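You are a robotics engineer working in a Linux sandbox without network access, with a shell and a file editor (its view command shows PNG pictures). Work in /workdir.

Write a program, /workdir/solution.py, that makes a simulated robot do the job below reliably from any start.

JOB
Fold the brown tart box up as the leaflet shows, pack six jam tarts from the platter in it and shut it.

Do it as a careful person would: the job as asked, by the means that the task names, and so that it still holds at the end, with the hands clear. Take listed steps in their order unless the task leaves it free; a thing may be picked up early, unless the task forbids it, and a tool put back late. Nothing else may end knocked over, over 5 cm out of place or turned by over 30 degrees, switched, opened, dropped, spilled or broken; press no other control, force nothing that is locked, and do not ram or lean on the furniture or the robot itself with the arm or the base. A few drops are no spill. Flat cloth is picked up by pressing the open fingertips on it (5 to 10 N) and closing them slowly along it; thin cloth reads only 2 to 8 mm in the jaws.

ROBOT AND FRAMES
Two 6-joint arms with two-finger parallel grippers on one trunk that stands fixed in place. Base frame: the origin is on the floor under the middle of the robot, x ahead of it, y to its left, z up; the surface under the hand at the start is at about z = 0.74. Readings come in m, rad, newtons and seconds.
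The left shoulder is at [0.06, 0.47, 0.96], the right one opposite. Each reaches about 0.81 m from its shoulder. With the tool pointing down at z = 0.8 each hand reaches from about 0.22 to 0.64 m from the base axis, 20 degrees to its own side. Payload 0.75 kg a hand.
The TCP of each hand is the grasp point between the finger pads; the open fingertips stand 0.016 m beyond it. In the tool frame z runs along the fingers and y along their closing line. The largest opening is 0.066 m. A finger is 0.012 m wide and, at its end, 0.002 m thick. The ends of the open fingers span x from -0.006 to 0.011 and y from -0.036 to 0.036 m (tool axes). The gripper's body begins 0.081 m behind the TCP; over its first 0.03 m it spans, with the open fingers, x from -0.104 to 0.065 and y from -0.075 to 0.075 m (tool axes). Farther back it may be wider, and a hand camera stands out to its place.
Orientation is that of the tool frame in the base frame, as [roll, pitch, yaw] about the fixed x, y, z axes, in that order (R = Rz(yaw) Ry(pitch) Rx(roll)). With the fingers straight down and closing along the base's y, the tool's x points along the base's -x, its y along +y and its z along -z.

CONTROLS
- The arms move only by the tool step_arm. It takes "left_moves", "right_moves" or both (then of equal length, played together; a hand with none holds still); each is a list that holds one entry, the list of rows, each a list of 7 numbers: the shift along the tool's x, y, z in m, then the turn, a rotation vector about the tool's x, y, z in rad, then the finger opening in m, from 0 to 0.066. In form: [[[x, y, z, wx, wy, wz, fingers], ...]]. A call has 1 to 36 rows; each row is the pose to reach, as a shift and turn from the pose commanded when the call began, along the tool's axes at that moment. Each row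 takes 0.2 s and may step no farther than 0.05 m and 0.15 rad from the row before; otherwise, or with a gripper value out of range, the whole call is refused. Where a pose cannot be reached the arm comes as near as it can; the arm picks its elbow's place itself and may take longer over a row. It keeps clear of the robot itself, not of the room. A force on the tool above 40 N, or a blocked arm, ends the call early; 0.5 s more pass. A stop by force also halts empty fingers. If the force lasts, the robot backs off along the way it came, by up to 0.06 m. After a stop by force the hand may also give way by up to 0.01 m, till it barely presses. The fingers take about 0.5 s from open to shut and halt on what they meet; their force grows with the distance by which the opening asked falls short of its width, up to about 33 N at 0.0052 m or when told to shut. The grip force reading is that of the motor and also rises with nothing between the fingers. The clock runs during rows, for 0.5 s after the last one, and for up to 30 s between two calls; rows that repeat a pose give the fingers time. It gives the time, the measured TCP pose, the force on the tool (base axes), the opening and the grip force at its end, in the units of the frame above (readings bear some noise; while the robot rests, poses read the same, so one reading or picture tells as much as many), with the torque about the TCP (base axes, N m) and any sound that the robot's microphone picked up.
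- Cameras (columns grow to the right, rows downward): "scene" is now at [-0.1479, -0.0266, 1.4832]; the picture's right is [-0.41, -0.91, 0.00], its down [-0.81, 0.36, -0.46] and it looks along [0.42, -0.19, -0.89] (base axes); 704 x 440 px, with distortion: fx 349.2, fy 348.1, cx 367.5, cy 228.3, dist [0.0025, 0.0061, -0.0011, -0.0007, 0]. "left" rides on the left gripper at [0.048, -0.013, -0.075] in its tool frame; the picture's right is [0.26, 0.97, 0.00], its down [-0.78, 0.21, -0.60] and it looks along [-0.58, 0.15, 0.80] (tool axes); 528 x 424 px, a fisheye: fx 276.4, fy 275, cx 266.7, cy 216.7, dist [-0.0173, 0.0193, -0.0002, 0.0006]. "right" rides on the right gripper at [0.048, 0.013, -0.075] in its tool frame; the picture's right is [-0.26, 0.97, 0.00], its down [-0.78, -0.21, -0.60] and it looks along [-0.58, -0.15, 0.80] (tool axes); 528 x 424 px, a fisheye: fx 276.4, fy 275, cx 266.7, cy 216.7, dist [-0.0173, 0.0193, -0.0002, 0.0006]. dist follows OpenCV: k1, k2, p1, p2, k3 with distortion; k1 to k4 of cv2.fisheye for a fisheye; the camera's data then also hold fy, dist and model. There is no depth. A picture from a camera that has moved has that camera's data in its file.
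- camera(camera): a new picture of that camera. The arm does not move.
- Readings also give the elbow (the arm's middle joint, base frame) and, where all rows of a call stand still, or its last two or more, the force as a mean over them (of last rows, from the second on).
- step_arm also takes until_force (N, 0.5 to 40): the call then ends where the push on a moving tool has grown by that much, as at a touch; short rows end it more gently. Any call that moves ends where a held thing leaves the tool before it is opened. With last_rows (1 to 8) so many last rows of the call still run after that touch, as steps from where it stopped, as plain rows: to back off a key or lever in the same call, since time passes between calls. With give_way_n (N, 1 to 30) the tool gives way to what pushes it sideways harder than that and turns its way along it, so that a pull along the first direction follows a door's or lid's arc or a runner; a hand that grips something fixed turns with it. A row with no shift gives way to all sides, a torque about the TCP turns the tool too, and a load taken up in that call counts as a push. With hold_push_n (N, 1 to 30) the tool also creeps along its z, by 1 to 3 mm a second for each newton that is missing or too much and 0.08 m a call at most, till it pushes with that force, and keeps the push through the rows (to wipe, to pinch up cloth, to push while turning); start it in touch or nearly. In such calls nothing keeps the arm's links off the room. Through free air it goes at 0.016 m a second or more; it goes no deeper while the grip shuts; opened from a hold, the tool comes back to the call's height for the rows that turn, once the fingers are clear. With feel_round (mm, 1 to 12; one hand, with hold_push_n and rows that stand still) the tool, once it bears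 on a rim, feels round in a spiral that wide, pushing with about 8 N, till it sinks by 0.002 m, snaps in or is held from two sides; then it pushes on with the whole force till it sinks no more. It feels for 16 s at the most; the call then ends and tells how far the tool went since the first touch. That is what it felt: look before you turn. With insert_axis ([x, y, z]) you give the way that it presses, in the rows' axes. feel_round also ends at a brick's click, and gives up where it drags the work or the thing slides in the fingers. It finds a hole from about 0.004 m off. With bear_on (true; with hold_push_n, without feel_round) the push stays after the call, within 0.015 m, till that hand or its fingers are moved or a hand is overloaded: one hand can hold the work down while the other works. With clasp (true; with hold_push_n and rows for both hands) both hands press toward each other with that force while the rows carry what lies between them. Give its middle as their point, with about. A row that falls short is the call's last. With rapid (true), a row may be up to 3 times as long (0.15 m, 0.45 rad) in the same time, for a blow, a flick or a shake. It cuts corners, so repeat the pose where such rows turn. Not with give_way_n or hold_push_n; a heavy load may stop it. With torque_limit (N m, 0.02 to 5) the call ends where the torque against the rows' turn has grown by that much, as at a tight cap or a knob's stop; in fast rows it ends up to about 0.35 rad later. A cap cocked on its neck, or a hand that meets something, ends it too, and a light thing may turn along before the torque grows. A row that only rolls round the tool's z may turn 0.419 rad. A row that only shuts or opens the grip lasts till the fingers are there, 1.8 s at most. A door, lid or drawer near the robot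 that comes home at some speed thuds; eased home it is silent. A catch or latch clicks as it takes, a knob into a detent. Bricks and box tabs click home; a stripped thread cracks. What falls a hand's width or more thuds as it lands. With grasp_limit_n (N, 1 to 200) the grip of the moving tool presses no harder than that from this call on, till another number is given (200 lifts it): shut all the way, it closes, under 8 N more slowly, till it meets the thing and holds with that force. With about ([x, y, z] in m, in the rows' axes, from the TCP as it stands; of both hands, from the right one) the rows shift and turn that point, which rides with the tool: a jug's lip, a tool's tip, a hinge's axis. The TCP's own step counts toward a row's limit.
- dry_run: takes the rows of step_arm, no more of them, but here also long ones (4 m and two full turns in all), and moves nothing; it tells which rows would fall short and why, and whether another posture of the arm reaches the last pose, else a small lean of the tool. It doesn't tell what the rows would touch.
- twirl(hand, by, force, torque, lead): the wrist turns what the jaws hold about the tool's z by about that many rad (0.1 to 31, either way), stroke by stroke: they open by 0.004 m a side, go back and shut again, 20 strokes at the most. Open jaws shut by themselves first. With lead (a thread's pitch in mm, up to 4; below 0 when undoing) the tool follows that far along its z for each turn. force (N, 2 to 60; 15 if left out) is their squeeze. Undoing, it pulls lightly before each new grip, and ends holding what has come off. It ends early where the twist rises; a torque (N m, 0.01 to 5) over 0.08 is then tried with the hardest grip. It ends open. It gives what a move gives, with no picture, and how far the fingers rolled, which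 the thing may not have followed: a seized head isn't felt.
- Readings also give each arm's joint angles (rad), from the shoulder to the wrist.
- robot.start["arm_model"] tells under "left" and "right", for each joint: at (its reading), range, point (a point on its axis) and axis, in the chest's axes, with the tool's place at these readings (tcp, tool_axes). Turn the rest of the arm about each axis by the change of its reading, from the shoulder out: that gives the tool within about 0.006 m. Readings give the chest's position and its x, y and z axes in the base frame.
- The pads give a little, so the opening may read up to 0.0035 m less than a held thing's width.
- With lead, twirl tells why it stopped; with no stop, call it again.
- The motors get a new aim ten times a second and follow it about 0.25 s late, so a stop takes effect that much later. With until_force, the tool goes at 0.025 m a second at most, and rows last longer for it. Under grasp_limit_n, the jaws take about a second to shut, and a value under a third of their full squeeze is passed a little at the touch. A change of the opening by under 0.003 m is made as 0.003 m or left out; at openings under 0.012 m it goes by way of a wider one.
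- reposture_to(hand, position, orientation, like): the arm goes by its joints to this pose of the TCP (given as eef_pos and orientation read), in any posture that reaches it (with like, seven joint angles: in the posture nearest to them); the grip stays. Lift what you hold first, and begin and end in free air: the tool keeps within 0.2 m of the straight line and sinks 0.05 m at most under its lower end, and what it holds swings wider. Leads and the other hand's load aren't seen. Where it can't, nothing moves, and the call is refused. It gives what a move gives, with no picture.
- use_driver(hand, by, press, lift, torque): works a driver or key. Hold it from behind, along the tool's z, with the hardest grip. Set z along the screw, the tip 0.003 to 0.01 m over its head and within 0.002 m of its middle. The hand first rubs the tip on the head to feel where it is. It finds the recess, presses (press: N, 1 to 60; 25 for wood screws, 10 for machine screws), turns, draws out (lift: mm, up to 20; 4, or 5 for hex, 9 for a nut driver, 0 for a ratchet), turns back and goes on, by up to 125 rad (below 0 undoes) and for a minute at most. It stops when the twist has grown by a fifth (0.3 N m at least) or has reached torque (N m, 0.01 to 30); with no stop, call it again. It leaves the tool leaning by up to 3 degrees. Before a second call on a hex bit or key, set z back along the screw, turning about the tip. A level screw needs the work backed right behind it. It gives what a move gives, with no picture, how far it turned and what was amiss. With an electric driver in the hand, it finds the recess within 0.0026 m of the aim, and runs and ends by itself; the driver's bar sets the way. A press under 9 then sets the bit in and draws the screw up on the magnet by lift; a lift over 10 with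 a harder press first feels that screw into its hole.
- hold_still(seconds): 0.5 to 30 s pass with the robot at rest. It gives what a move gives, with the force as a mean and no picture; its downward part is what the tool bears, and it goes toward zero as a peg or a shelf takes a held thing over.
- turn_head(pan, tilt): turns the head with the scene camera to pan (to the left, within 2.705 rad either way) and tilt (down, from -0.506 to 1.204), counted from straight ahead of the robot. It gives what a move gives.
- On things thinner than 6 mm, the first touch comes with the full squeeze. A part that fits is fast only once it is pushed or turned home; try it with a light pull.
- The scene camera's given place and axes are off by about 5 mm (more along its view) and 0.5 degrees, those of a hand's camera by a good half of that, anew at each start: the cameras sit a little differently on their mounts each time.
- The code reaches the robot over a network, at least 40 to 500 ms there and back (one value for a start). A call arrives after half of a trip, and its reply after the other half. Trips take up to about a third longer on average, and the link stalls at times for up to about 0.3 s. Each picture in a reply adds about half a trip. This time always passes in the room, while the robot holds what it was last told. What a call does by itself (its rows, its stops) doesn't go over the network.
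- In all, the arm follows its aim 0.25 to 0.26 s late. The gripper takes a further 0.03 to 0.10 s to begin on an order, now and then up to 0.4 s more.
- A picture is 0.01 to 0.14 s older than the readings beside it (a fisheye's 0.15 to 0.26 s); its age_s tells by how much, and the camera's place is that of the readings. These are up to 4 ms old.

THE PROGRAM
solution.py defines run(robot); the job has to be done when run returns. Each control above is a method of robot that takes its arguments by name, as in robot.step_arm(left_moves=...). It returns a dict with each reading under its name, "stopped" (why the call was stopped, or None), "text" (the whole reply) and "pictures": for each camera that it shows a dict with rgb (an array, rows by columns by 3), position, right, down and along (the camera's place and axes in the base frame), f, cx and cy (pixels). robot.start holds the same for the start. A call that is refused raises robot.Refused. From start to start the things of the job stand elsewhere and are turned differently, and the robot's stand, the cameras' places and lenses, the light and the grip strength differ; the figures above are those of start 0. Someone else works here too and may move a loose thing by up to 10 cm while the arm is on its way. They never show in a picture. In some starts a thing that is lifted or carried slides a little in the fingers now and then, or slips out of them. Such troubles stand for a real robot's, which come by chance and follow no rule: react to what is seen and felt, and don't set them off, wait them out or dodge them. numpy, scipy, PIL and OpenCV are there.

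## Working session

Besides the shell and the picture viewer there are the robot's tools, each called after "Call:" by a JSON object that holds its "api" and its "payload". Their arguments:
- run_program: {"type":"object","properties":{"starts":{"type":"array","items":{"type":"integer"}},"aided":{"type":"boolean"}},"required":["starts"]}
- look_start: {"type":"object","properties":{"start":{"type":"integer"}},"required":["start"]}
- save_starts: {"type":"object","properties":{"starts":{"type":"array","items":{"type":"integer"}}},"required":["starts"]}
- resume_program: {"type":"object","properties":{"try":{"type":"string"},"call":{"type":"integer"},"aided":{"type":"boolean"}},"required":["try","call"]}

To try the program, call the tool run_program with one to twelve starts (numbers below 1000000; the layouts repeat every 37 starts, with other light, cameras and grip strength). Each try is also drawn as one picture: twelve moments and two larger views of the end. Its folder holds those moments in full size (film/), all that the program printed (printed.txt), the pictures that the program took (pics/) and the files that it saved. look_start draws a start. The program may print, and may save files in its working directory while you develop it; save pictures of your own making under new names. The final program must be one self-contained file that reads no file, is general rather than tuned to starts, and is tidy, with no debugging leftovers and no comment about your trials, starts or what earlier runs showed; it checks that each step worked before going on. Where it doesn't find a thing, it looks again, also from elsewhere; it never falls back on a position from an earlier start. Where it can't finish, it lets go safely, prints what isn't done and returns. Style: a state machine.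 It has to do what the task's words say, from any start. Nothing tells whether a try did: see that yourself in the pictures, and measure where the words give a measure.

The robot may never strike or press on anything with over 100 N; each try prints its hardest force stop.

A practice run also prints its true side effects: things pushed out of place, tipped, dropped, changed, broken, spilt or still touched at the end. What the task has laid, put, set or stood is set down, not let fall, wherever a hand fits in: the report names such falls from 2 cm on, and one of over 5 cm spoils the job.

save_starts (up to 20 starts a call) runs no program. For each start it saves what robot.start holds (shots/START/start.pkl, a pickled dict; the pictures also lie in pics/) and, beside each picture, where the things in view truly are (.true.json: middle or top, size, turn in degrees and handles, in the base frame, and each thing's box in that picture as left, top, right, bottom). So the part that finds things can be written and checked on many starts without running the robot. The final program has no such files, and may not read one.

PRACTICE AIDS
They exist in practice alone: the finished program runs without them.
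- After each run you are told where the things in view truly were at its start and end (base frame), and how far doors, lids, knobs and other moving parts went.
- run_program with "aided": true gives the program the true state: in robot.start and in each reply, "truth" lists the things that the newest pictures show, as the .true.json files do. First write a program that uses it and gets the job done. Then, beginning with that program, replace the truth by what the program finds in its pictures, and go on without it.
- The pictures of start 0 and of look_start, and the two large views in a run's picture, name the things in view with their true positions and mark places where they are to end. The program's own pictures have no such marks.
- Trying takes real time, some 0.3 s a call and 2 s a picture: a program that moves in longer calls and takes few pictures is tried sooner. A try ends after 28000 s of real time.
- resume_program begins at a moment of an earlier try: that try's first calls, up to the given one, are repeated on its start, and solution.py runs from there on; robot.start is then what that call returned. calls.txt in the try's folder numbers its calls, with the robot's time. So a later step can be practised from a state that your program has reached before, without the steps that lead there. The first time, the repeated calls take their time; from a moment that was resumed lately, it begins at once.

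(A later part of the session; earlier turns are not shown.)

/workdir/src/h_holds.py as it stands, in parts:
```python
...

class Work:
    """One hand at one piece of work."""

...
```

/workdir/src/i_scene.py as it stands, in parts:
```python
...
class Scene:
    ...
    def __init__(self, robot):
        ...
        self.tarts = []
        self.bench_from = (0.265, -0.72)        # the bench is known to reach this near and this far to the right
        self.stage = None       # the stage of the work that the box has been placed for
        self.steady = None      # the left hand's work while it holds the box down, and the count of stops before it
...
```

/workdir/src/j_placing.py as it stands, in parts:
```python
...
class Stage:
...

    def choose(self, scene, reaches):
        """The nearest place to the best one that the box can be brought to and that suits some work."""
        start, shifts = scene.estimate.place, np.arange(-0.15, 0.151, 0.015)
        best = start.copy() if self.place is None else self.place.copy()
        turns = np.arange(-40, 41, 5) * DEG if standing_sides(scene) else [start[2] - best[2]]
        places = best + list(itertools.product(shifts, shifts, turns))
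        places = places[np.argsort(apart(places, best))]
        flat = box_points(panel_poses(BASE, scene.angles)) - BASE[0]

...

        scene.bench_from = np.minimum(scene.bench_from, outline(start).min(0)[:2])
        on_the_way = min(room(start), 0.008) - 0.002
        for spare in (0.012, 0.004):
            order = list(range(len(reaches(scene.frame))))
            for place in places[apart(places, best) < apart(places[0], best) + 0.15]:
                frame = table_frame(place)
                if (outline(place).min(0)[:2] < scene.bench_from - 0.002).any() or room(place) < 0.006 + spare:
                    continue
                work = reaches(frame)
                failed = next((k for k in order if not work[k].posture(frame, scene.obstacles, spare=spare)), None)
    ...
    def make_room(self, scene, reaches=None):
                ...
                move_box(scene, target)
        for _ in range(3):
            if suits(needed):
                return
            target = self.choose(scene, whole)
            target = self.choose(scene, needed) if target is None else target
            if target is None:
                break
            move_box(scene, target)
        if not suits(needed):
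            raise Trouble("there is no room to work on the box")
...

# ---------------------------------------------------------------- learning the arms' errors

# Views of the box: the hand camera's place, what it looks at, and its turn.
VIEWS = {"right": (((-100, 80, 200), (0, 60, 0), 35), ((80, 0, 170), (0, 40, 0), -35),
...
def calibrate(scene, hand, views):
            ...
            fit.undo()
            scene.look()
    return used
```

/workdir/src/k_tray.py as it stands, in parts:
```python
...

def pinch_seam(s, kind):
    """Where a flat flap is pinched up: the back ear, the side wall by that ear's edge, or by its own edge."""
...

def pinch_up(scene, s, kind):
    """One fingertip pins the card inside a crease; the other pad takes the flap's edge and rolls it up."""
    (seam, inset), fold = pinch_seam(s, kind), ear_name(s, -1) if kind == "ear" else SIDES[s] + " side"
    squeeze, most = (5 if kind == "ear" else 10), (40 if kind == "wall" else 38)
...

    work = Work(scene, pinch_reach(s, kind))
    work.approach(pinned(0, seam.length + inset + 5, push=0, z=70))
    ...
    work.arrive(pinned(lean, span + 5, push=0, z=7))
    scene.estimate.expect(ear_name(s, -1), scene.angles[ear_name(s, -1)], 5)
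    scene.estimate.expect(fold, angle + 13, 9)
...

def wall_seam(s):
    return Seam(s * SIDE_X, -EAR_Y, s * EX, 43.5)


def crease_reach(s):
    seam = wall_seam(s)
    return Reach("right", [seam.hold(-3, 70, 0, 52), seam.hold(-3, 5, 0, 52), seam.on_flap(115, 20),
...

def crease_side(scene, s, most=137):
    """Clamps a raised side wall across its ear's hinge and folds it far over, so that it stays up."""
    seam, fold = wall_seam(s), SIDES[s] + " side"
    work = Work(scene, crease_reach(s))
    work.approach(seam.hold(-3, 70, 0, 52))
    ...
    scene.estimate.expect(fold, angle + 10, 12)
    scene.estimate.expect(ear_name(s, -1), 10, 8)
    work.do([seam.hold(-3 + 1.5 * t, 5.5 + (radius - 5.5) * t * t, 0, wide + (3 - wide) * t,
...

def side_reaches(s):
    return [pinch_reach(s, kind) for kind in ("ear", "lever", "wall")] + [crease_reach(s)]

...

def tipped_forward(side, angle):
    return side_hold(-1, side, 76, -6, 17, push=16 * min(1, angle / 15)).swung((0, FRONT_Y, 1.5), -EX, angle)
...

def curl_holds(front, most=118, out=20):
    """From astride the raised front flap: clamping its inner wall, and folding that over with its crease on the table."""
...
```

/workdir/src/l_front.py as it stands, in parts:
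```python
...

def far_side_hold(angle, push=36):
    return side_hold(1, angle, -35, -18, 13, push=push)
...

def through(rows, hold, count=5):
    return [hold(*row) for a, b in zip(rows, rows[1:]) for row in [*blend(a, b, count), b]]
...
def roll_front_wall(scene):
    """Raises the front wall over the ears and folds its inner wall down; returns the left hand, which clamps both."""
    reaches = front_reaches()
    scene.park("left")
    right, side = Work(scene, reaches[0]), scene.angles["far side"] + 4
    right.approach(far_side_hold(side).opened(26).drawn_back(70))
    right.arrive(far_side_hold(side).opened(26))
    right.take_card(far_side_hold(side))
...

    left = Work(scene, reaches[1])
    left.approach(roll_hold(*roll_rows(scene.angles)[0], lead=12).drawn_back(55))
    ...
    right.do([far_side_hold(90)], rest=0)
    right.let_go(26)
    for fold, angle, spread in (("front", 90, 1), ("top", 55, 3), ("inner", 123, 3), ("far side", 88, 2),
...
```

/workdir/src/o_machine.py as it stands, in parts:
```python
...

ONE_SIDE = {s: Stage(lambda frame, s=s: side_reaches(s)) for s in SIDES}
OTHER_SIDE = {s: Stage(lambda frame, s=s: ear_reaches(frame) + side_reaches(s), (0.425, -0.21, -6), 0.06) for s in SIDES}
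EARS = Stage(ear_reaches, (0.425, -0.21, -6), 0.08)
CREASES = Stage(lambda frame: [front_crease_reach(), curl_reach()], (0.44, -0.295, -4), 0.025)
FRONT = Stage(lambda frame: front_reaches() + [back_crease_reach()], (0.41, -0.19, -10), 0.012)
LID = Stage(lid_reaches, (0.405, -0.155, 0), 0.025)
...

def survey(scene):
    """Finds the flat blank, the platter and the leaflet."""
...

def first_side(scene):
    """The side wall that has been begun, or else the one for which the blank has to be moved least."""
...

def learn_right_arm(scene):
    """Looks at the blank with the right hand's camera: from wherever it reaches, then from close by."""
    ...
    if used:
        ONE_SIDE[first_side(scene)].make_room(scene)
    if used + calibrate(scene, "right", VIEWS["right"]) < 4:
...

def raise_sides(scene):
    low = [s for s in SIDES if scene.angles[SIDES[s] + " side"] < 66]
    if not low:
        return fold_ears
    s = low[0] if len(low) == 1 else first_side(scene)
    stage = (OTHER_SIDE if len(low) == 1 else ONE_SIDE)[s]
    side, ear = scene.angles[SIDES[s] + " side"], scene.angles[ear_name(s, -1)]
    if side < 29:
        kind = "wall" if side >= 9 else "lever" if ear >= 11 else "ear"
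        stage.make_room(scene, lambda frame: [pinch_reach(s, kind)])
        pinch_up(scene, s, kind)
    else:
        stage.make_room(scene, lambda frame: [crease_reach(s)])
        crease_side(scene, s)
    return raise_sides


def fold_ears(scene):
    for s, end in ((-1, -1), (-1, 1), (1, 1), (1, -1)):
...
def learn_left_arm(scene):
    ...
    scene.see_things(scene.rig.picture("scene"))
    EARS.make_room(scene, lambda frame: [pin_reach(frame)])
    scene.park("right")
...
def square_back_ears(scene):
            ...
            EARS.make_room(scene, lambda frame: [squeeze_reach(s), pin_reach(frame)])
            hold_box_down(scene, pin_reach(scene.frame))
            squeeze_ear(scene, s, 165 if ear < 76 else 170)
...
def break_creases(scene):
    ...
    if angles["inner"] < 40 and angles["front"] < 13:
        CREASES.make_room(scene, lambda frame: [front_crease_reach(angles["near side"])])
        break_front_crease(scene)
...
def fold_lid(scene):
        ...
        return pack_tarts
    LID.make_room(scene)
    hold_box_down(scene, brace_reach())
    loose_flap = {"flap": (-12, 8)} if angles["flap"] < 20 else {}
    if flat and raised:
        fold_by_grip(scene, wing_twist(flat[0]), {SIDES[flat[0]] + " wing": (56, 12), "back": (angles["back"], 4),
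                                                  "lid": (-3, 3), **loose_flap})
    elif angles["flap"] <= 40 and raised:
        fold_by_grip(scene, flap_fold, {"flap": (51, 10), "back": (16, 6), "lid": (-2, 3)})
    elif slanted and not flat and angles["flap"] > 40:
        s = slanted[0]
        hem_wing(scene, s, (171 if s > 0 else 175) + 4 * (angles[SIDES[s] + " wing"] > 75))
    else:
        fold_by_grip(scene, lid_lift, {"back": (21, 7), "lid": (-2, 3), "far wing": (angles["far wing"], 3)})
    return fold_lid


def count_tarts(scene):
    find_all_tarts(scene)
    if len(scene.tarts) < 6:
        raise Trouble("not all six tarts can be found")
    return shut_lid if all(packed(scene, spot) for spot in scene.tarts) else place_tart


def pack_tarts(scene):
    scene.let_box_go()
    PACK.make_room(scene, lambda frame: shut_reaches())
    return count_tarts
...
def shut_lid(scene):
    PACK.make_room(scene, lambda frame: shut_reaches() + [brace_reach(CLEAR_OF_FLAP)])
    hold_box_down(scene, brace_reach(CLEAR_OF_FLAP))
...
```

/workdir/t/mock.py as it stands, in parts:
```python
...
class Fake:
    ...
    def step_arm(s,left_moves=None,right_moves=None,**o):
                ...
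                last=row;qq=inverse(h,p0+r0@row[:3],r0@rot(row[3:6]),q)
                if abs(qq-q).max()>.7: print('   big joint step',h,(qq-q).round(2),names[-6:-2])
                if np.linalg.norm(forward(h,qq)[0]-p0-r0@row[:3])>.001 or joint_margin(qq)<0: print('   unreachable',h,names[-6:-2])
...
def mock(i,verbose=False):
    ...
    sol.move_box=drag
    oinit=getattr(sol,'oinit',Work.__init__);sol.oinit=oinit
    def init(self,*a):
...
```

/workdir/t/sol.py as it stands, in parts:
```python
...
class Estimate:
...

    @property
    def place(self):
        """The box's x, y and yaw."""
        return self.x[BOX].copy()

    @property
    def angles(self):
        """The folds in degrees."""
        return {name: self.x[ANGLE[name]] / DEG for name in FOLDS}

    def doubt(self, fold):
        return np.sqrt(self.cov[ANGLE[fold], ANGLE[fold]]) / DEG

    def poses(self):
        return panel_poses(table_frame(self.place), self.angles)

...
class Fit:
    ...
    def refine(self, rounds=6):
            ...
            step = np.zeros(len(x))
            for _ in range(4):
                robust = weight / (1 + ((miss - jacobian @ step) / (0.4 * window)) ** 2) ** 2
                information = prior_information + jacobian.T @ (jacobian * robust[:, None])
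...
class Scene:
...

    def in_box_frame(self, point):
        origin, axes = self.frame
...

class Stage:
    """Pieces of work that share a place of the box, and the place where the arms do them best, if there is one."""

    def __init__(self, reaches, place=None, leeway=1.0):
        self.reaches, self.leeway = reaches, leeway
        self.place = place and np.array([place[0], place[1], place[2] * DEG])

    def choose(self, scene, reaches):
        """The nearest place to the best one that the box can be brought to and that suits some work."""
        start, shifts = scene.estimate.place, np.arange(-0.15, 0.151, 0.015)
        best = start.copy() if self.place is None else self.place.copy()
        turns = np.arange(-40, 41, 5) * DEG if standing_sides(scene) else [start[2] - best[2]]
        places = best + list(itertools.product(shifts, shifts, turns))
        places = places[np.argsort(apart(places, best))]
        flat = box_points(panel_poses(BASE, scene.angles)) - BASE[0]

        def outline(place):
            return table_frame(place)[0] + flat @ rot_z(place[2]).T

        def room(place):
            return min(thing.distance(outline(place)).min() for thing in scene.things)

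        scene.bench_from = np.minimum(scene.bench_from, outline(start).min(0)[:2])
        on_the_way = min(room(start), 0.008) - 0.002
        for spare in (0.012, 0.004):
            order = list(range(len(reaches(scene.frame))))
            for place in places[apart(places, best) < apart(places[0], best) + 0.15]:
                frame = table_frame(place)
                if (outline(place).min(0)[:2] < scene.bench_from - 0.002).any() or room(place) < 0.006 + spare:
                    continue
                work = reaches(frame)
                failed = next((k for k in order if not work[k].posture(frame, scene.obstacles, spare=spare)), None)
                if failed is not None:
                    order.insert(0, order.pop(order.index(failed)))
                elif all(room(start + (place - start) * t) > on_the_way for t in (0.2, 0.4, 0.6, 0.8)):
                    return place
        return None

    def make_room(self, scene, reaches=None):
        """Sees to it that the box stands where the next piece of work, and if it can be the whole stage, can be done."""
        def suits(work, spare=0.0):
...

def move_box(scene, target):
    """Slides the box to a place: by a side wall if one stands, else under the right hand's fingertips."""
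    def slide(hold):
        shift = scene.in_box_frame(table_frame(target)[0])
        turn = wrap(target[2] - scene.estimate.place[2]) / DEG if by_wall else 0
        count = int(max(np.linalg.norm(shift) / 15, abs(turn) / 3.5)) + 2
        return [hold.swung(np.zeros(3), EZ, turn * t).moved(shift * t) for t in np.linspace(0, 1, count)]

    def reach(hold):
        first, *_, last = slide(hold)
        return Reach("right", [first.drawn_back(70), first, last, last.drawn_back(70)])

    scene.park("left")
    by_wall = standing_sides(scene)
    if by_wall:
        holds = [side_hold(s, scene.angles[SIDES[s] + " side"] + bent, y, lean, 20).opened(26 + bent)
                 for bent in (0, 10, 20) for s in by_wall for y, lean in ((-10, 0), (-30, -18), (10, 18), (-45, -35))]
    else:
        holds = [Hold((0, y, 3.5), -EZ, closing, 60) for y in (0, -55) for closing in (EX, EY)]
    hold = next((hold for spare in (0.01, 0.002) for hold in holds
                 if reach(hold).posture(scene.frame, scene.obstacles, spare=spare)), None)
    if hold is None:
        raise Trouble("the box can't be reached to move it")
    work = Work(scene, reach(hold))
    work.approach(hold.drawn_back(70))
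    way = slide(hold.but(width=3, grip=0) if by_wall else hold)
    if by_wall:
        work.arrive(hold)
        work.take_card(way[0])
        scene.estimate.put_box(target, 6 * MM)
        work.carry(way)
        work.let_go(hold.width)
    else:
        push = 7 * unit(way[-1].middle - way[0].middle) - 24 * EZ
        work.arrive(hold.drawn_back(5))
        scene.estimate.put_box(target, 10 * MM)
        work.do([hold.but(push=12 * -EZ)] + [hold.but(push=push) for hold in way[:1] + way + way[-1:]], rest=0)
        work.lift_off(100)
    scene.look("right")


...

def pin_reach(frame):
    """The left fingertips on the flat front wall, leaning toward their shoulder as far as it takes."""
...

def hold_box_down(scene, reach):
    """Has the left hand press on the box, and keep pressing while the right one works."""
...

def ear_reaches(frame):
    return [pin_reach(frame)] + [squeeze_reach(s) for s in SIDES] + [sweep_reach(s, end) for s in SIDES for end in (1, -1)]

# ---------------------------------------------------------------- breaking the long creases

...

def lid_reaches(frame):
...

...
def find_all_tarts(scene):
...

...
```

```bash
cd /workdir; python - <<'E'
def sub(p,a,b,n=1):
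    s=open(p).read();assert s.count(a)>=1,(p,a);open(p,'w').write(s.replace(a,b) if n==0 else s.replace(a,b,n))
def between(p,a,b,new):
    s=open(p).read();i=s.index(a);j=s.index(b,i) if b else len(s);open(p,'w').write(s[:i]+new+s[j:])

# Choice
sub('src/h_holds.py','''class Work:
''','''class Choice:
    """Ways to do one piece of work, the best first; each is a row of arguments for `reach_for`."""

    def __init__(self, reach_for, ways):
        self.ways, self.reaches = ways, [reach_for(*way) for way in ways]

    def posture(self, *arguments, **options):
        return next(filter(None, (reach.posture(*arguments, **options) for reach in self.reaches)), None)

    def pick(self, scene):
        """The way to take where the box stands now, and its reach."""
        options = list(zip(self.ways, self.reaches))
        return next((option for spare in (0.004, 0) for option in options
                     if option[1].posture(scene.frame, scene.obstacles, spare=spare)), options[0])


class Work:
''')

# side walls from either end
p='src/k_tray.py'
between(p,'def pinch_seam','def pinch_up','''def pinch_seam(s, end, kind):
    """Where a flat flap is pinched up: an ear, the side wall by that ear's edge, or by its own edge."""
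    ear, inset = (56.1, 5.5) if end > 0 else (51.4, 8)
    return {"ear": (Seam(s * 114, end * EAR_Y, end * EY, ear), inset),
            "lever": (Seam(s * SIDE_X, end * 106, s * EX, 41.6), 12),
            "wall": (Seam(s * SIDE_X, end * 70, s * EX, 43.5), 12)}[kind]


def pinch_reach(s, end, kind):
    seam, inset = pinch_seam(s, end, kind)
    return Reach("right", [seam.hold(-inset, z, lean, min(66, seam.length + inset + 5))
                           for z, lean in ((70, 0), (3.5, -3), (3.5, 20), (3.5, 40))])


''')
sub(p,'def pinch_up(scene, s, kind):','def pinch_up(scene, s, end, kind):')
sub(p,'''pinch_seam(s, kind), ear_name(s, -1) if kind''','''pinch_seam(s, end, kind), ear_name(s, end) if kind''')
sub(p,'Work(scene, pinch_reach(s, kind))','Work(scene, pinch_reach(s, end, kind))')
sub(p,'scene.estimate.expect(ear_name(s, -1), scene.angles[ear_name(s, -1)], 5)','scene.estimate.expect(ear_name(s, end), scene.angles[ear_name(s, end)], 5)')
sub(p,'''def wall_seam(s):
    return Seam(s * SIDE_X, -EAR_Y, s * EX, 43.5)


def crease_reach(s):
    seam = wall_seam(s)''','''def wall_seam(s, end):
    return Seam(s * SIDE_X, end * EAR_Y, s * EX, 43.5)


def crease_reach(s, end):
    seam = wall_seam(s, end)''')
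sub(p,'def crease_side(scene, s, most=137):','def crease_side(scene, s, end, most=137):')
sub(p,'''wall_seam(s), SIDES[s] + " side"
    work = Work(scene, crease_reach(s))''','''wall_seam(s, end), SIDES[s] + " side"
    work = Work(scene, crease_reach(s, end))''')
sub(p,'scene.estimate.expect(ear_name(s, -1), 10, 8)','scene.estimate.expect(ear_name(s, end), 10, 8)')
sub(p,'''def side_reaches(s):
    return [pinch_reach(s, kind) for kind in ("ear", "lever", "wall")] + [crease_reach(s)]''','''def side_reaches(s, end):
    return [pinch_reach(s, end, kind) for kind in ("ear", "lever", "wall")] + [crease_reach(s, end)]''')

# front crease
between(p,'def tipped_forward','def curl_holds','''def tipped_forward(s, lean, angle):
    """The box tipped by a side wall.  It slides forward meanwhile, as the table's drag helps to turn it."""
    hold = side_hold(s, 76, 82, lean, 17, push=np.interp(angle, (0, 35, 55), (0, 4, 15)))
    return hold.swung((0, FRONT_Y, 1.5), -EX, angle)


def front_crease_reach(s, lean):
    first = tipped_forward(s, lean, 0).opened(28)
    return Reach("right", [first.drawn_back(50), first] + [tipped_forward(s, lean, a).moved(8 * EY) for a in (31, 62)])


FRONT_CREASE = Choice(front_crease_reach, ((-1, -14), (-1, -9), (-1, -20), (1, -25), (1, -35), (1, -45)))


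def break_front_crease(scene, most=62):
    """Tips the box over its front crease by a side wall, so that the front wall stands off the table."""
    (s, lean), reach = FRONT_CREASE.pick(scene)
    work, side = Work(scene, reach), SIDES[s] + " side"
    work.approach(reach.holds[0])
    work.arrive(reach.holds[1])
    work.take_card(tipped_forward(s, lean, 0))
    scene.estimate.expect("front", 22, 9)
    scene.estimate.expect(side, scene.angles[side], 3)
    work.carry([tipped_forward(s, lean, a).moved(min(a / 4, 10) * EY) for a in steps(0, most, 5)]
               + [tipped_forward(s, lean, a).moved(10 * EY) for a in [most, most, *steps(most, 0, 6)]], rest=0)
    work.let_go(28, 50)
    scene.look("right", 10 * MM)


''')

# far hold
p='src/l_front.py'
between(p,'def far_side_hold','def through','''def far_side_reach(y, lean):
    first = side_hold(1, 78, y, lean, 13).opened(26)
    return Reach("right", [first.drawn_back(55), first, side_hold(1, 91, y, lean, 13)])


FAR_SIDE = Choice(far_side_reach, ((-35, -18), (-55, -25), (-60, -35)))


def front_reaches():
    """The right hand on the far side wall, the left one on the front flap, the right one on the ridge."""
    first = roll_hold(*ROLL[0], lead=12)
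    return [FAR_SIDE,
            Reach("left", [first.drawn_back(55), first] + [roll_hold(*row) for row in ROLL[2:]]
                  + [tuck_hold(*TUCK[-1]), astride(38, gap=6), astride(30, gap=6).drawn_back(70)]),
            Reach("right", [ridge_hold(100), ridge_hold(45)])]


''')
sub(p,'''    reaches = front_reaches()
    scene.park("left")
    right, side = Work(scene, reaches[0]), scene.angles["far side"] + 4
    right.approach(far_side_hold(side).opened(26).drawn_back(70))
''','''    grip, reach = FAR_SIDE.pick(scene)

    def far_side_hold(angle):
        return side_hold(1, angle, *grip, 13, push=36)

    scene.park("left")
    right, side = Work(scene, reach), max(scene.angles["far side"] + 4, 75)
    right.approach(far_side_hold(side).opened(26).drawn_back(55))
''')
sub(p,'left = Work(scene, reaches[1])','left = Work(scene, front_reaches()[1])')
sub(p,'right.let_go(26)','right.let_go(26, 55)')

# planner
p='src/j_placing.py'
sub(p,'''        start, shifts = scene.estimate.place, np.arange(-0.15, 0.151, 0.015)
        best = start.copy() if self.place is None else self.place.copy()
        turns = np.arange(-40, 41, 5) * DEG if standing_sides(scene) else [start[2] - best[2]]
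        places = best + list(itertools.product(shifts, shifts, turns))
        places = places[np.argsort(apart(places, best))]
        flat =''','''        start = scene.estimate.place
        best = start.copy() if self.place is None else self.place.copy()
        flat =''')
between(p,'        scene.bench_from = np.minimum','                frame = table_frame(place)','''        on_the_way = min(room(start), 0.008) - 0.002
        for spare, grid in ((0.012, 0.015), (0.004, 0.015), (0.002, 0.006))[:2 + thorough]:
            turns = np.arange(-0.7, 0.7, 6 * grid) if standing_sides(scene) else [start[2] - best[2]]
            places = best + list(itertools.product(np.arange(-0.15, 0.151, grid), np.arange(-0.15, 0.151, 0.015), turns))
            places = places[np.argsort(apart(places, best))]
            order = list(range(len(reaches(scene.frame))))
            for place in places[apart(places, best) < apart(places[0], best) + 0.15]:
''')
sub(p,'def choose(self, scene, reaches):','def choose(self, scene, reaches, thorough=False):')
sub(p,'''(outline(place).min(0)[:2] < scene.bench_from - 0.002).any() or room(place) < 0.006 + spare''','''(outline(place).min(0)[:2] < scene.bench_from).any() or room(place) < 0.003 + 1.25 * spare''')
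sub(p,'''            target = self.choose(scene, needed) if target is None else target
            if target is None:
                break
            move_box(scene, target)
''','''            target = self.choose(scene, needed, thorough=scene.platter_pushed) if target is None else target
            if target is not None:
                move_box(scene, target)
            elif not scene.platter_pushed:
                push_platter(scene)
''')
sub(p,"        for _ in range(3):\n            if suits(needed)","        for _ in range(4):\n            if suits(needed)")
sub(p,'''

# ---------------------------------------------------------------- learning''','''

def push_platter(scene, distance=40):
    """Makes room by pushing the platter a little to the left, edge by edge."""
    scene.park(*HANDS)
    scene.see_things(scene.rig.picture("scene"))
    scene.platter_pushed = True
    for k in np.argsort(-abs(scene.platter.axes[1, :2])):
        platter = scene.platter
        way, length = platter.axes[:, k] * np.sign(platter.axes[1, k]), distance * abs(platter.axes[1, k])
        edge = (platter.centre - BASE[0] - platter.half[k] * way) / MM + 4.5 * EZ
        for lean in (15, 25, 35) if length > 12 else ():
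            first, last = (Hold(edge + (shift - 7) * way, sind(lean) * way - cosd(lean) * EZ, cross(way, EZ), 66)
                           for shift in (-8, length))
            reach = Reach("right", [first.moved(70 * EZ), first, last, last.moved(70 * EZ - 10 * way)])
            blocks = [SHOULDER_PLATE] + [scene.leaflet] * bool(scene.leaflet) + box_blocks(scene.estimate.poses())
            if reach.posture(BASE, blocks, spare=0.003):
                work = Work(scene, reach, BASE, blocks)
                work.approach(reach.holds[0], look=False)
                work.arrive(first.moved(4 * EZ))
                work.do([first, last], step=0.006)
                work.do([last.moved(-10 * way), reach.holds[-1]])
                platter.centre = platter.centre + length * MM * way
                scene.tarts = [spot + length * MM * way for spot in scene.tarts]
                break
    scene.park("right")
    scene.see_things(scene.rig.picture("scene"))


# ---------------------------------------------------------------- learning''')
p='src/i_scene.py'
sub(p,'''        self.bench_from = (0.265, -0.72)        # the bench is known to reach this near and this far to the right
''','''        self.platter_pushed = False
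        self.bench_from = (0.245, -0.72)        # the box is safe on the bench this near and this far to the right
        self.clamp = None       # the left hand's work while it holds the front wall together
''')
p='src/o_machine.py'
sub(p,'''            scene.look()
            return learn_right_arm''','''            scene.look()
            scene.bench_from = np.minimum(scene.bench_from, box_points(scene.estimate.poses()).min(0)[:2] - 0.035)
            return learn_right_arm''')
between(p,'ONE_SIDE =','EARS =','''CORNERS = ((-1, -1), (1, -1), (-1, 1))          # a side wall, and the end from which it can be raised
ONE_SIDE = {corner: Stage(lambda frame, corner=corner: side_reaches(*corner)) for corner in CORNERS}
OTHER_SIDE = {corner: Stage(lambda frame, corner=corner: ear_reaches(frame) + side_reaches(*corner),
                            (0.425, -0.21, -6), 0.06) for corner in CORNERS}
''')
sub(p,'[front_crease_reach(), curl_reach()], (0.44, -0.295, -4), 0.025','[FRONT_CREASE, curl_reach()], (0.425, -0.275, -3), 0.025')
between(p,'def first_side','def learn_right_arm','''def next_corner(scene):
    """The corner at which work on a side wall has been begun, or else the one that is best to reach; its stage."""
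    def way(corner):
        place = stages[corner].choose(scene, ONE_SIDE[corner].reaches)
        return 1.0 if place is None else apart(place, scene.estimate.place) + 0.2 * (corner[1] > 0)

    low = [s for s in SIDES if scene.angles[SIDES[s] + " side"] < 66]
    stages = {corner: (OTHER_SIDE if len(low) == 1 else ONE_SIDE)[corner] for corner in CORNERS if corner[0] in low}
    corner = next((corner for corner in stages if stages[corner] is scene.stage), None) or min(stages, key=way)
    return corner, stages[corner]


''')
sub(p,'ONE_SIDE[first_side(scene)].make_room(scene)','next_corner(scene)[1].make_room(scene)')
between(p,'def raise_sides','def fold_ears','''def raise_sides(scene):
    if all(scene.angles[SIDES[s] + " side"] >= 66 for s in SIDES):
        return fold_ears
    (s, end), stage = next_corner(scene)
    side, ear = scene.angles[SIDES[s] + " side"], scene.angles[ear_name(s, end)]
    if side < 29:
        kind = "wall" if side >= 9 else "lever" if ear >= 11 else "ear"
        stage.make_room(scene, lambda frame: [pinch_reach(s, end, kind)])
        pinch_up(scene, s, end, kind)
    else:
        stage.make_room(scene, lambda frame: [crease_reach(s, end)])
        crease_side(scene, s, end)
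    return raise_sides


''')
sub(p,'[front_crease_reach(angles["near side"])]','[FRONT_CREASE]')
between(p,'''    LID.make_room(scene)''','def count_tarts','''    loose_flap = {"flap": (-12, 8)} if angles["flap"] < 20 else {}
    if flat and raised:
        holds, results = wing_twist(flat[0]), {SIDES[flat[0]] + " wing": (56, 12), "back": (angles["back"], 4),
                                               "lid": (-3, 3), **loose_flap}
    elif angles["flap"] <= 40 and raised:
        holds, results = flap_fold, {"flap": (51, 10), "back": (16, 6), "lid": (-2, 3)}
    elif slanted and not flat and angles["flap"] > 40:
        s = slanted[0]
        LID.make_room(scene, lambda frame: [brace_reach(), hem_reach(s)])
        hold_box_down(scene, brace_reach())
        hem_wing(scene, s, (171 if s > 0 else 175) + 4 * (angles[SIDES[s] + " wing"] > 75))
        return fold_lid
    else:
        holds, results = lid_lift, {"back": (21, 7), "lid": (-2, 3), "far wing": (angles["far wing"], 3)}
    reach = held_reach(holds(angles))
    LID.make_room(scene, lambda frame: [brace_reach(), reach])
    hold_box_down(scene, brace_reach())
    fold_by_grip(scene, holds, results)
    return fold_lid


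''')
E
cd t; sed -i 's/centre,yaw=l\[.platter.\];self.platter=Block((\*centre,TABLE_Z),rot_z(yaw),(\*PLATTER_HALF,PLATTER_HEIGHT))/centre,yaw=l["platter"];self.platter=self.platter or Block((*centre,TABLE_Z),rot_z(yaw),(*PLATTER_HALF,PLATTER_HEIGHT))/' mock.py
python - <<'E'
s=open('mock.py').read()
s=s.replace("    oinit=getattr","    opush=getattr(sol,'opush',sol.push_platter);sol.opush=opush\n    def push(scene):\n        c=scene.platter.centre.copy();opush(scene);log.append('PUSH%s'%((scene.platter.centre-c)*1000).round()[:2])\n    sol.push_platter=push\n    oinit=getattr")
s=s.replace("if abs(qq-q).max()>.7:","if abs(qq-q).max()>.9:")
open('mock.py','w').write(s)
E
(timeout 560 python mock.py "[0,12,3]" > /tmp/a.txt 2>&1 &); sleep 2; timeout 560 python mock.py "[30,13,33]"; while pgrep -f mock.py >/dev/null; do sleep 1; done; cat /tmp/a.txt
```

```text
30 ok clock 1017 cpu 29 pics 154 tartmoves 8 raise_(425,-255,-5) break_(425,-275,-2) PUSH[-10.  37.] close_(425,-190,-4) fold_l(405,-155,1)
13 ok clock 1035 cpu 37 pics 154 tartmoves 9 raise_(425,-255,-5) break_(425,-275,-2) PUSH[15. 33.] close_(425,-190,-9) fold_l(405,-155,1)
33 FAIL raise_sides the box can't be reached to move it ['raise_sides', 'make_room', 'drag', 'move_box'] raise_(380,-240,-10)
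0 FAIL break_creases the box can't be reached to move it ['break_creases', 'make_room', 'drag', 'move_box'] learn_(290,-254,0) raise_(380,-270,-5) fold_e(335,-270,0) square(380,-270,-5) break_(320,-275,-2) break_(380,-235,-4)
12 ok clock 1034 cpu 29 pics 158 tartmoves 9 raise_(410,-210,0) break_(425,-275,-2) break_(410,-205,-14) fold_l(405,-155,-4)
3 ok clock 1053 cpu 18 pics 152 tartmoves 11 break_(425,-275,-2) break_(425,-190,-9) fold_l(405,-155,1)
```

```bash
cd /workdir; cat > dev/ed.py <<'E'
def sub(p,a,b,n=1):
    p='/workdir/src/'+[f for f in __import__('os').listdir('/workdir/src') if f.startswith(p)][0]
    s=open(p).read();assert s.count(a)>=1,(p,a);open(p,'w').write(s.replace(a,b) if n==0 else s.replace(a,b,n))
def between(p,a,b,new):
    p='/workdir/src/'+[f for f in __import__('os').listdir('/workdir/src') if f.startswith(p)][0]
    s=open(p).read();i=s.index(a);j=s.index(b,i) if b else len(s);open(p,'w').write(s[:i]+new+s[j:])
E
cd dev; python - <<'E'
from ed import *
between('j','def move_box','def push_platter','''def move_box(scene, target):
    """Slides the box to a place with the right hand: by a side wall if it can, else under the fingertips."""
    def slide(hold):
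        shift = scene.in_box_frame(table_frame(target)[0])
        turn = wrap(target[2] - scene.estimate.place[2]) / DEG if walls else 0
        count = int(max(np.linalg.norm(shift) / 15, abs(turn) / 3.5)) + 2
        return [hold.swung(np.zeros(3), EZ, turn * t).moved(shift * t) for t in np.linspace(0, 1, count)]

    def reach(hold):
        first, *_, last = slide(hold)
        return Reach("right", [first.drawn_back(60), first, last, last.drawn_back(60)])

    scene.park("left")
    walls = [side_hold(s, min(scene.angles[SIDES[s] + " side"] + bent, 92), y, lean, 20).opened(26 + bent)
             for bent in (0, 10, 20) for s in standing_sides(scene)
             for y, lean in ((-10, 0), (-30, -18), (10, 18), (-45, -35), (45, 0))]
    floor = [Hold((0, y, 3.5), -EZ, closing, 60) for y in (0, -50) for closing in (EX, EY)]
    hold = next((hold for holds in (walls, floor) for spare in (0.01, 0.002) for hold in holds
                 if reach(hold).posture(scene.frame, scene.obstacles, spare=spare)), None)
    if hold is None:
        raise Trouble("the box can't be reached to move it")
    work = Work(scene, reach(hold))
    work.approach(hold.drawn_back(60))
    cargo = [scene.in_box_frame(spot) * MM for spot in scene.tarts if scene.holds(spot)]
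    scene.tarts = [spot for spot in scene.tarts if not scene.holds(spot)]
    if hold in walls:
        way = slide(hold.but(width=3, grip=0))
        work.arrive(hold)
        work.take_card(way[0])
        scene.estimate.put_box(target, 6 * MM)
        work.carry(way)
        work.let_go(hold.width, 60)
    else:
        way = slide(hold)
        push = 7 * unit(way[-1].middle - way[0].middle) - 24 * EZ
        work.arrive(hold.drawn_back(5))
        scene.estimate.put_box(target, 10 * MM)
        work.do([hold.but(push=12 * -EZ)] + [hold.but(push=push) for hold in way[:1] + way + way[-1:]], rest=0)
        work.lift_off(100)
    scene.look("right")
    scene.tarts += [scene.frame[0] + scene.frame[1] @ spot for spot in cargo]


''')
sub('j','for thing in scene.things)','for thing in scene.things)')
between('i','    @property\n    def things','    def in_box_frame','''    @property
    def things(self):
        """What stands on the bench beside the box."""
        return ([thing for thing in (self.platter, self.leaflet) if thing]
                + [Tart(spot) for spot in self.tarts if not self.holds(spot)])

    @property
    def obstacles(self):
        return [SHOULDER_PLATE] + self.things + [Tart(spot) for spot in self.tarts if self.holds(spot)]

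    def holds(self, spot):
        """Whether a spot lies within the box."""
        return abs(self.in_box_frame(spot)[:2]).max() < 90

''')
sub('n','''            in_box = abs(scene.in_box_frame(spot)[:2]).max() < 90
            height = 3 * MM if in_box else''','''            height = 3 * MM if scene.holds(spot) else''')
sub('n','sum(abs(scene.in_box_frame(spot)[:2]).max() < 95 for spot in spots) > 1','sum(map(scene.holds, spots)) > 1')
E
cd ../t; (timeout 560 python mock.py "[0]" > /tmp/a.txt 2>&1 &); sleep 2; timeout 560 python mock.py "[33]" | tail -3; while pgrep -f mock.py >/dev/null; do sleep 1; done; tail -3 /tmp/a.txt
```

```text
   shut_lid 67 s robot, 0.5 s cpu
   check_lid 25 s robot, 0.1 s cpu
33 ok clock 1315 cpu 501 pics 200 tartmoves 9 raise_(380,-240,-10) fold_e(335,-240,-15) PUSH[20. 16.] square(389,-225,-13) break_(305,-275,-2) break_(365,-190,-24) fold_l(390,-140,-14) fold_l(390,-140,1) fold_l(375,-155,-4) fold_l(375,-155,-9) fold_l(390,-155,-4) fold_l(390,-155,-14) pack_t(385,-140,-2)
   break_creases 38 s robot, 9.5 s cpu
   break_creases 0 s robot, 0.0 s cpu
0 FAIL close_front there is no room to work on the box ['close_front', 'make_room'] learn_(290,-254,0) raise_(380,-270,-5) fold_e(335,-270,0) square(380,-270,-5) break_(320,-275,-2) break_(380,-235,-4) PUSH[0. 0.]
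```

```bash
cd /workdir/dev; python - <<'E'
from ed import *
between('j','class Stage:','def move_box','''class Stage:
    """Pieces of work that share a place of the box, and the place where the arms do them best, if there is one."""

    def __init__(self, reaches, place=None, leeway=1.0):
        self.reaches, self.leeway = reaches, leeway
        self.place = place and np.array([place[0], place[1], place[2] * DEG])

    def choose(self, scene, reaches, thorough=False):
        """The nearest place to the best one that the box can be brought to and that suits some work."""
        start, things, obstacles, reaches = scene.estimate.place, scene.things, scene.obstacles, list(reaches)
        best = start.copy() if self.place is None else self.place.copy()
        flat = box_points(panel_poses(BASE, scene.angles)) - BASE[0]

        def room(place):
            outline = table_frame(place)[0] + flat @ rot_z(place[2]).T
            on_bench = (outline.min(0)[:2] > scene.bench_from).all()
            return min(thing.distance(outline).min() for thing in things) if on_bench else -1

        on_the_way = min(room(start), 0.008) - 0.002
        for spare, grid in ((0.012, 0.015), (0.004, 0.015), (0.002, 0.006))[:2 + thorough]:
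            turns = np.arange(-0.72, 0.72, 6 * grid) if standing_sides(scene) else [start[2] - best[2]]
            shifts = np.arange(-0.15, 0.151, grid), np.arange(-0.15, 0.151, 0.015)
            places = best + list(itertools.product(*shifts, turns))
            places = places[np.argsort(apart(places, best))]
            for place in places[apart(places, best) < apart(places[0], best) + 0.15]:
                if room(place) < 0.003 + 1.25 * spare:
                    continue
                failed = next((r for r in reaches if not r.posture(table_frame(place), obstacles, spare=spare)), None)
                if failed:
                    reaches.sort(key=lambda reach: reach is not failed)
                elif all(room(start + (place - start) * t) > on_the_way for t in (0.2, 0.4, 0.6, 0.8)):
                    return place
        return None

    def make_room(self, scene, *needed):
        """Sees to it that the box stands where the next piece of work, and if it can be the whole stage, can be done."""
        def suits(reaches, spare=0.0):
            return all(reach.posture(scene.frame, scene.obstacles, spare=spare) for reach in reaches)

        whole, needed = self.reaches + list(needed), needed or self.reaches
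        if scene.stage is not self:
            scene.stage, target = self, self.choose(scene, whole)
            if target is None and standing_sides(scene) and not scene.platter_pushed:
                push_platter(scene)
                target = self.choose(scene, whole)
            if target is not None and (apart(scene.estimate.place, target) > self.leeway or not suits(whole, 0.004)):
                move_box(scene, target)
        for _ in range(3):
            if suits(needed):
                return
            target = self.choose(scene, whole)
            target = self.choose(scene, needed, thorough=True) if target is None else target
            if target is None:
                break
            move_box(scene, target)
        if not suits(needed):
            raise Trouble("there is no room to work on the box")


''')
between('j','def push_platter','# ---------------------------------------------------------------- learning','''def push_platter(scene, distance=42):
    """Makes room by pushing the platter a little to the left, with shut fingers and in line with its middle."""
    scene.park(*HANDS)
    scene.see_things(scene.rig.picture("scene"))
    platter = scene.platter
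    edge = (platter.centre - BASE[0] - min(platter.half[:2] / (abs(platter.axes[1, :2]) + 1e-6)) * EY) / MM + 5 * EZ
    toward = unit((shoulder("right") - platter.centre) * (1, 1, 0))
    blocks = [SHOULDER_PLATE] + [scene.leaflet] * bool(scene.leaflet)
    blocks += [block for block in box_blocks(scene.estimate.poses()) if block.centre[2] > TABLE_Z + 4 * MM]
    for lean in (10, 20, 30):
        first, last = (Hold(edge + (shift - 4) * EY, -sind(lean) * toward - cosd(lean) * EZ, EY, 0)
                       for shift in (-14, distance))
        reach = Reach("right", [first.moved(70 * EZ), first, last, last.moved((0, -10, 70))])
        if reach.posture(BASE, blocks, spare=0.003):
            work = Work(scene, reach, BASE, blocks)
            work.approach(reach.holds[0], look=False)
            work.arrive(first.moved(4 * EZ))
            scene.platter_pushed = True
            work.do([first, last], step=0.006)
            work.do([last.moved(-10 * EY), reach.holds[-1]])
            platter.centre = platter.centre + distance * MM * EY
            scene.tarts = [spot + distance * MM * EY for spot in scene.tarts]
            scene.park("right")
            scene.see_things(scene.rig.picture("scene"))
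            scene.look(spread=10 * MM)
            return


''')
between('k','def pin_reach','def hold_box_down','''def pin_reach(lean, bearing):
    """The left fingertips on the flat front wall, leaning toward their shoulder."""
    way = np.r_[heading(bearing), 0]
    pin = Hold((0, 125, 3.5), -(cosd(lean) * EZ + sind(lean) * way), cross(way, EZ), 10, push=PIN)
    return Reach("left", [pin.drawn_back(80), pin])


PIN_FRONT = Choice(pin_reach, list(itertools.product((18, 26, 34, 42), (120, 100, 140))))


''')
between('k','def ear_reaches','# ---------------------------------------------------------------- breaking','''EAR_REACHES = [PIN_FRONT] + [squeeze_reach(s) for s in SIDES] + [sweep_reach(s, end) for s in SIDES for end in (1, -1)]

''')
between('m','def lid_reaches','# ---------------------------------------------------------------- shutting','''LID_REACHES = ([brace_reach(), held_reach(flap_fold(RAISED)), held_reach(lid_lift({"far wing": 92}))]
               + [reach for s in SIDES for reach in (held_reach(wing_twist(s)(RAISED)), hem_reach(s))])

''')
sub('n','def pack_reaches(frame):','def pack_reaches():')
between('o','ONE_SIDE =','def survey','''ONE_SIDE = {corner: Stage(side_reaches(*corner)) for corner in CORNERS}
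OTHER_SIDE = {corner: Stage(side_reaches(*corner) + EAR_REACHES, (0.425, -0.21, -6), 0.06) for corner in CORNERS}
EARS = Stage(EAR_REACHES, (0.425, -0.21, -6), 0.08)
CREASES = Stage([FRONT_CREASE, curl_reach()], (0.425, -0.275, -3), 0.025)
FRONT = Stage(front_reaches() + [back_crease_reach()], (0.41, -0.19, -10), 0.012)
LID = Stage(LID_REACHES, (0.405, -0.155, 0), 0.025)
PACK = Stage(pack_reaches(), (0.385, -0.14, -3), 0.035)


''')
import re
p='/workdir/src/o_machine.py';s=open(p).read()
s=re.sub(r'make_room\(scene, lambda frame: \[(.*)\]\)\n',r'make_room(scene, \1)\n',s)
s=s.replace('lambda frame: front_reaches()','*front_reaches()').replace('lambda frame: shut_reaches() + [brace_reach(CLEAR_OF_FLAP)]','*shut_reaches(), brace_reach(CLEAR_OF_FLAP)').replace('lambda frame: shut_reaches()','*shut_reaches()')
s=s.replace('pin_reach(frame)','PIN_FRONT').replace('pin_reach(scene.frame)','PIN_FRONT.pick(scene)[1]')
open(p,'w').write(s)
E
grep -n "lambda frame\|make_room" ../src/*.py | cut -c1-150
cd ../t; (timeout 560 python mock.py "[0,0]" | head -1 > /tmp/a.txt 2>&1 &); sleep 2; timeout 560 python -m cProfile -o /tmp/p.prof mock.py "[33]" | tail -1; pkill -f "mock.py"; cat /tmp/a.txt;python -c "
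import pstats;pstats.Stats('/tmp/p.prof').sort_stats('cumtime').print_stats(14)" | tail -18 | cut -c1-150
```

```text
../src/j_placing.py:46:    def make_room(self, scene, *needed):
../src/o_machine.py:52:        next_corner(scene)[1].make_room(scene)
../src/o_machine.py:65:        stage.make_room(scene, pinch_reach(s, end, kind))
../src/o_machine.py:68:        stage.make_room(scene, crease_reach(s, end))
../src/o_machine.py:76:            EARS.make_room(scene, sweep_reach(s, end))
../src/o_machine.py:85:    EARS.make_room(scene, PIN_FRONT)
../src/o_machine.py:96:            EARS.make_room(scene, squeeze_reach(s), PIN_FRONT)
../src/o_machine.py:107:        CREASES.make_room(scene, FRONT_CREASE)
../src/o_machine.py:110:        CREASES.make_room(scene, curl_reach())
../src/o_machine.py:113:        FRONT.make_room(scene, back_crease_reach())
../src/o_machine.py:121:    FRONT.make_room(scene, *front_reaches())
../src/o_machine.py:155:        LID.make_room(scene, brace_reach(), hem_reach(s))
../src/o_machine.py:162:    LID.make_room(scene, brace_reach(), reach)
../src/o_machine.py:177:    PACK.make_room(scene, *shut_reaches())
../src/o_machine.py:189:    PACK.make_room(scene, *shut_reaches(), brace_reach(CLEAR_OF_FLAP))
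33 ok clock 1304 cpu 237 pics 201 tartmoves 8 PUSH[ 0. 42.] raise_(365,-255,-11) raise_(380,-210,-11) fold_e(335,-210,-11) square(395,-195,-12) break_(305,-275,-3) break_(365,-190,-25) fold_l(390,-155,-15) fold_l(390,-155,-0) fold_l(390,-170,-5) fold_l(375,-155,-10) fold_l(390,-155,-5) fold_l(375,-140,-10)
0 FAIL fold_lid the right hand finds no free way ['fold_lid', 'fold_by_grip', 'approach', 'travel', 'find_route'] learn_(290,-254,0) PUSH[ 0. 42.] raise_(395,-225,-6) raise_(395,-225,-4) fold_e(335,-240,-1) square(395,-225,-6) break_(320,-275,-3) break_(380,-190,-20) fold_l(330,-260,5)

   ncalls  tottime  percall  cumtime  percall filename:lineno(function)
    379/1    0.004    0.000  242.686  242.686 {built-in method builtins.exec}
        1    0.000    0.000  242.686  242.686 mock.py:1(<module>)
        1    0.001    0.001  241.915  241.915 mock.py:43(mock)
       33    0.429    0.013  227.768    6.902 /workdir/t/sol.py:1527(choose)
       30    0.001    0.000  224.414    7.480 /workdir/t/sol.py:1554(make_room)
    21179    1.924    0.000  172.343    0.008 /workdir/t/sol.py:1234(posture)
17027/16839    0.032    0.000  170.413    0.010 {built-in method builtins.next}
    33440    0.259    0.000  168.985    0.005 /workdir/t/sol.py:1547(<genexpr>)
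        7    0.001    0.000  160.055   22.865 /workdir/t/sol.py:2671(fold_lid)
    19950    1.438    0.000   93.978    0.005 /workdir/t/sol.py:1080(clearance)
   909997   23.905    0.000   71.764    0.000 /workdir/t/sol.py:1055(distance)
  7459968   61.087    0.000   61.087    0.000 {method 'reduce' of 'numpy.ufunc' objects}
967906/619274    0.562    0.000   58.237    0.000 {built-in method builtins.min}
   133563    1.524    0.000   58.121    0.000 /workdir/t/sol.py:1533(room)

Traceback (most recent call last):
  File "/workdir/t/mock.py", line 75, in mock
    try: job.runs[st]+=1;job.state=st(scene)
                                   ~~^^^^^^^
  File "/workdir/t/sol.py", line 2695, in fold_lid
    fold_by_grip(scene, holds, results)
    ~~~~~~~~~~~~^^^^^^^^^^^^^^^^^^^^^^^
  File "/workdir/t/sol.py", line 2202, in fold_by_grip
    work.approach(holds_for(scene.angles)[0].opened(28).drawn_back(50))
    ~~~~~~~~~~~~~^^^^^^^^^^^^^^^^^^^^^^^^^^^^^^^^^^^^^^^^^^^^^^^^^^^^^^
  File "/workdir/t/sol.py", line 1302, in approach
    self.scene.travel(self.hand, goal, hold.grip * MM)
    ~~~~~~~~~~~~~~~~~^^^^^^^^^^^^^^^^^^^^^^^^^^^^^^^^^
  File "/workdir/t/sol.py", line 1414, in travel
    route = find_route(hand, arm.aimed_joints, goal, max(arm.width, grip or 0), blocks, self.other_arm(hand))
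  File "/workdir/t/sol.py", line 1119, in find_route
    raise Trouble(f"the {hand} hand finds no free way")
sol.Trouble: the right hand finds no free way

During handling of the above exception, another exception occurred:

Traceback (most recent call last):
  File "/workdir/t/mock.py", line 83, in <module>
    for i in ids: mock(i,len(ids)==1)
                  ~~~~^^^^^^^^^^^^^^^
  File "/workdir/t/mock.py", line 77, in mock
    print(i,'FAIL',st.__name__,e,[f.name for f in traceback.extract_tb(e.__traceback__)][1:],' '.join(log),flush=True);return
    ~~~~~^^^^^^^^^^^^^^^^^^^^^^^^^^^^^^^^^^^^^^^^^^^^^^^^^^^^^^^^^^^^^^^^^^^^^^^^^^^^^^^^^^^^^^^^^^^^^^^^^^^^^^^^^^^^^
BrokenPipeError: [Errno 32] Broken pipe
Exception ignored on flushing sys.stdout:
BrokenPipeError: [Errno 32] Broken pipe
```

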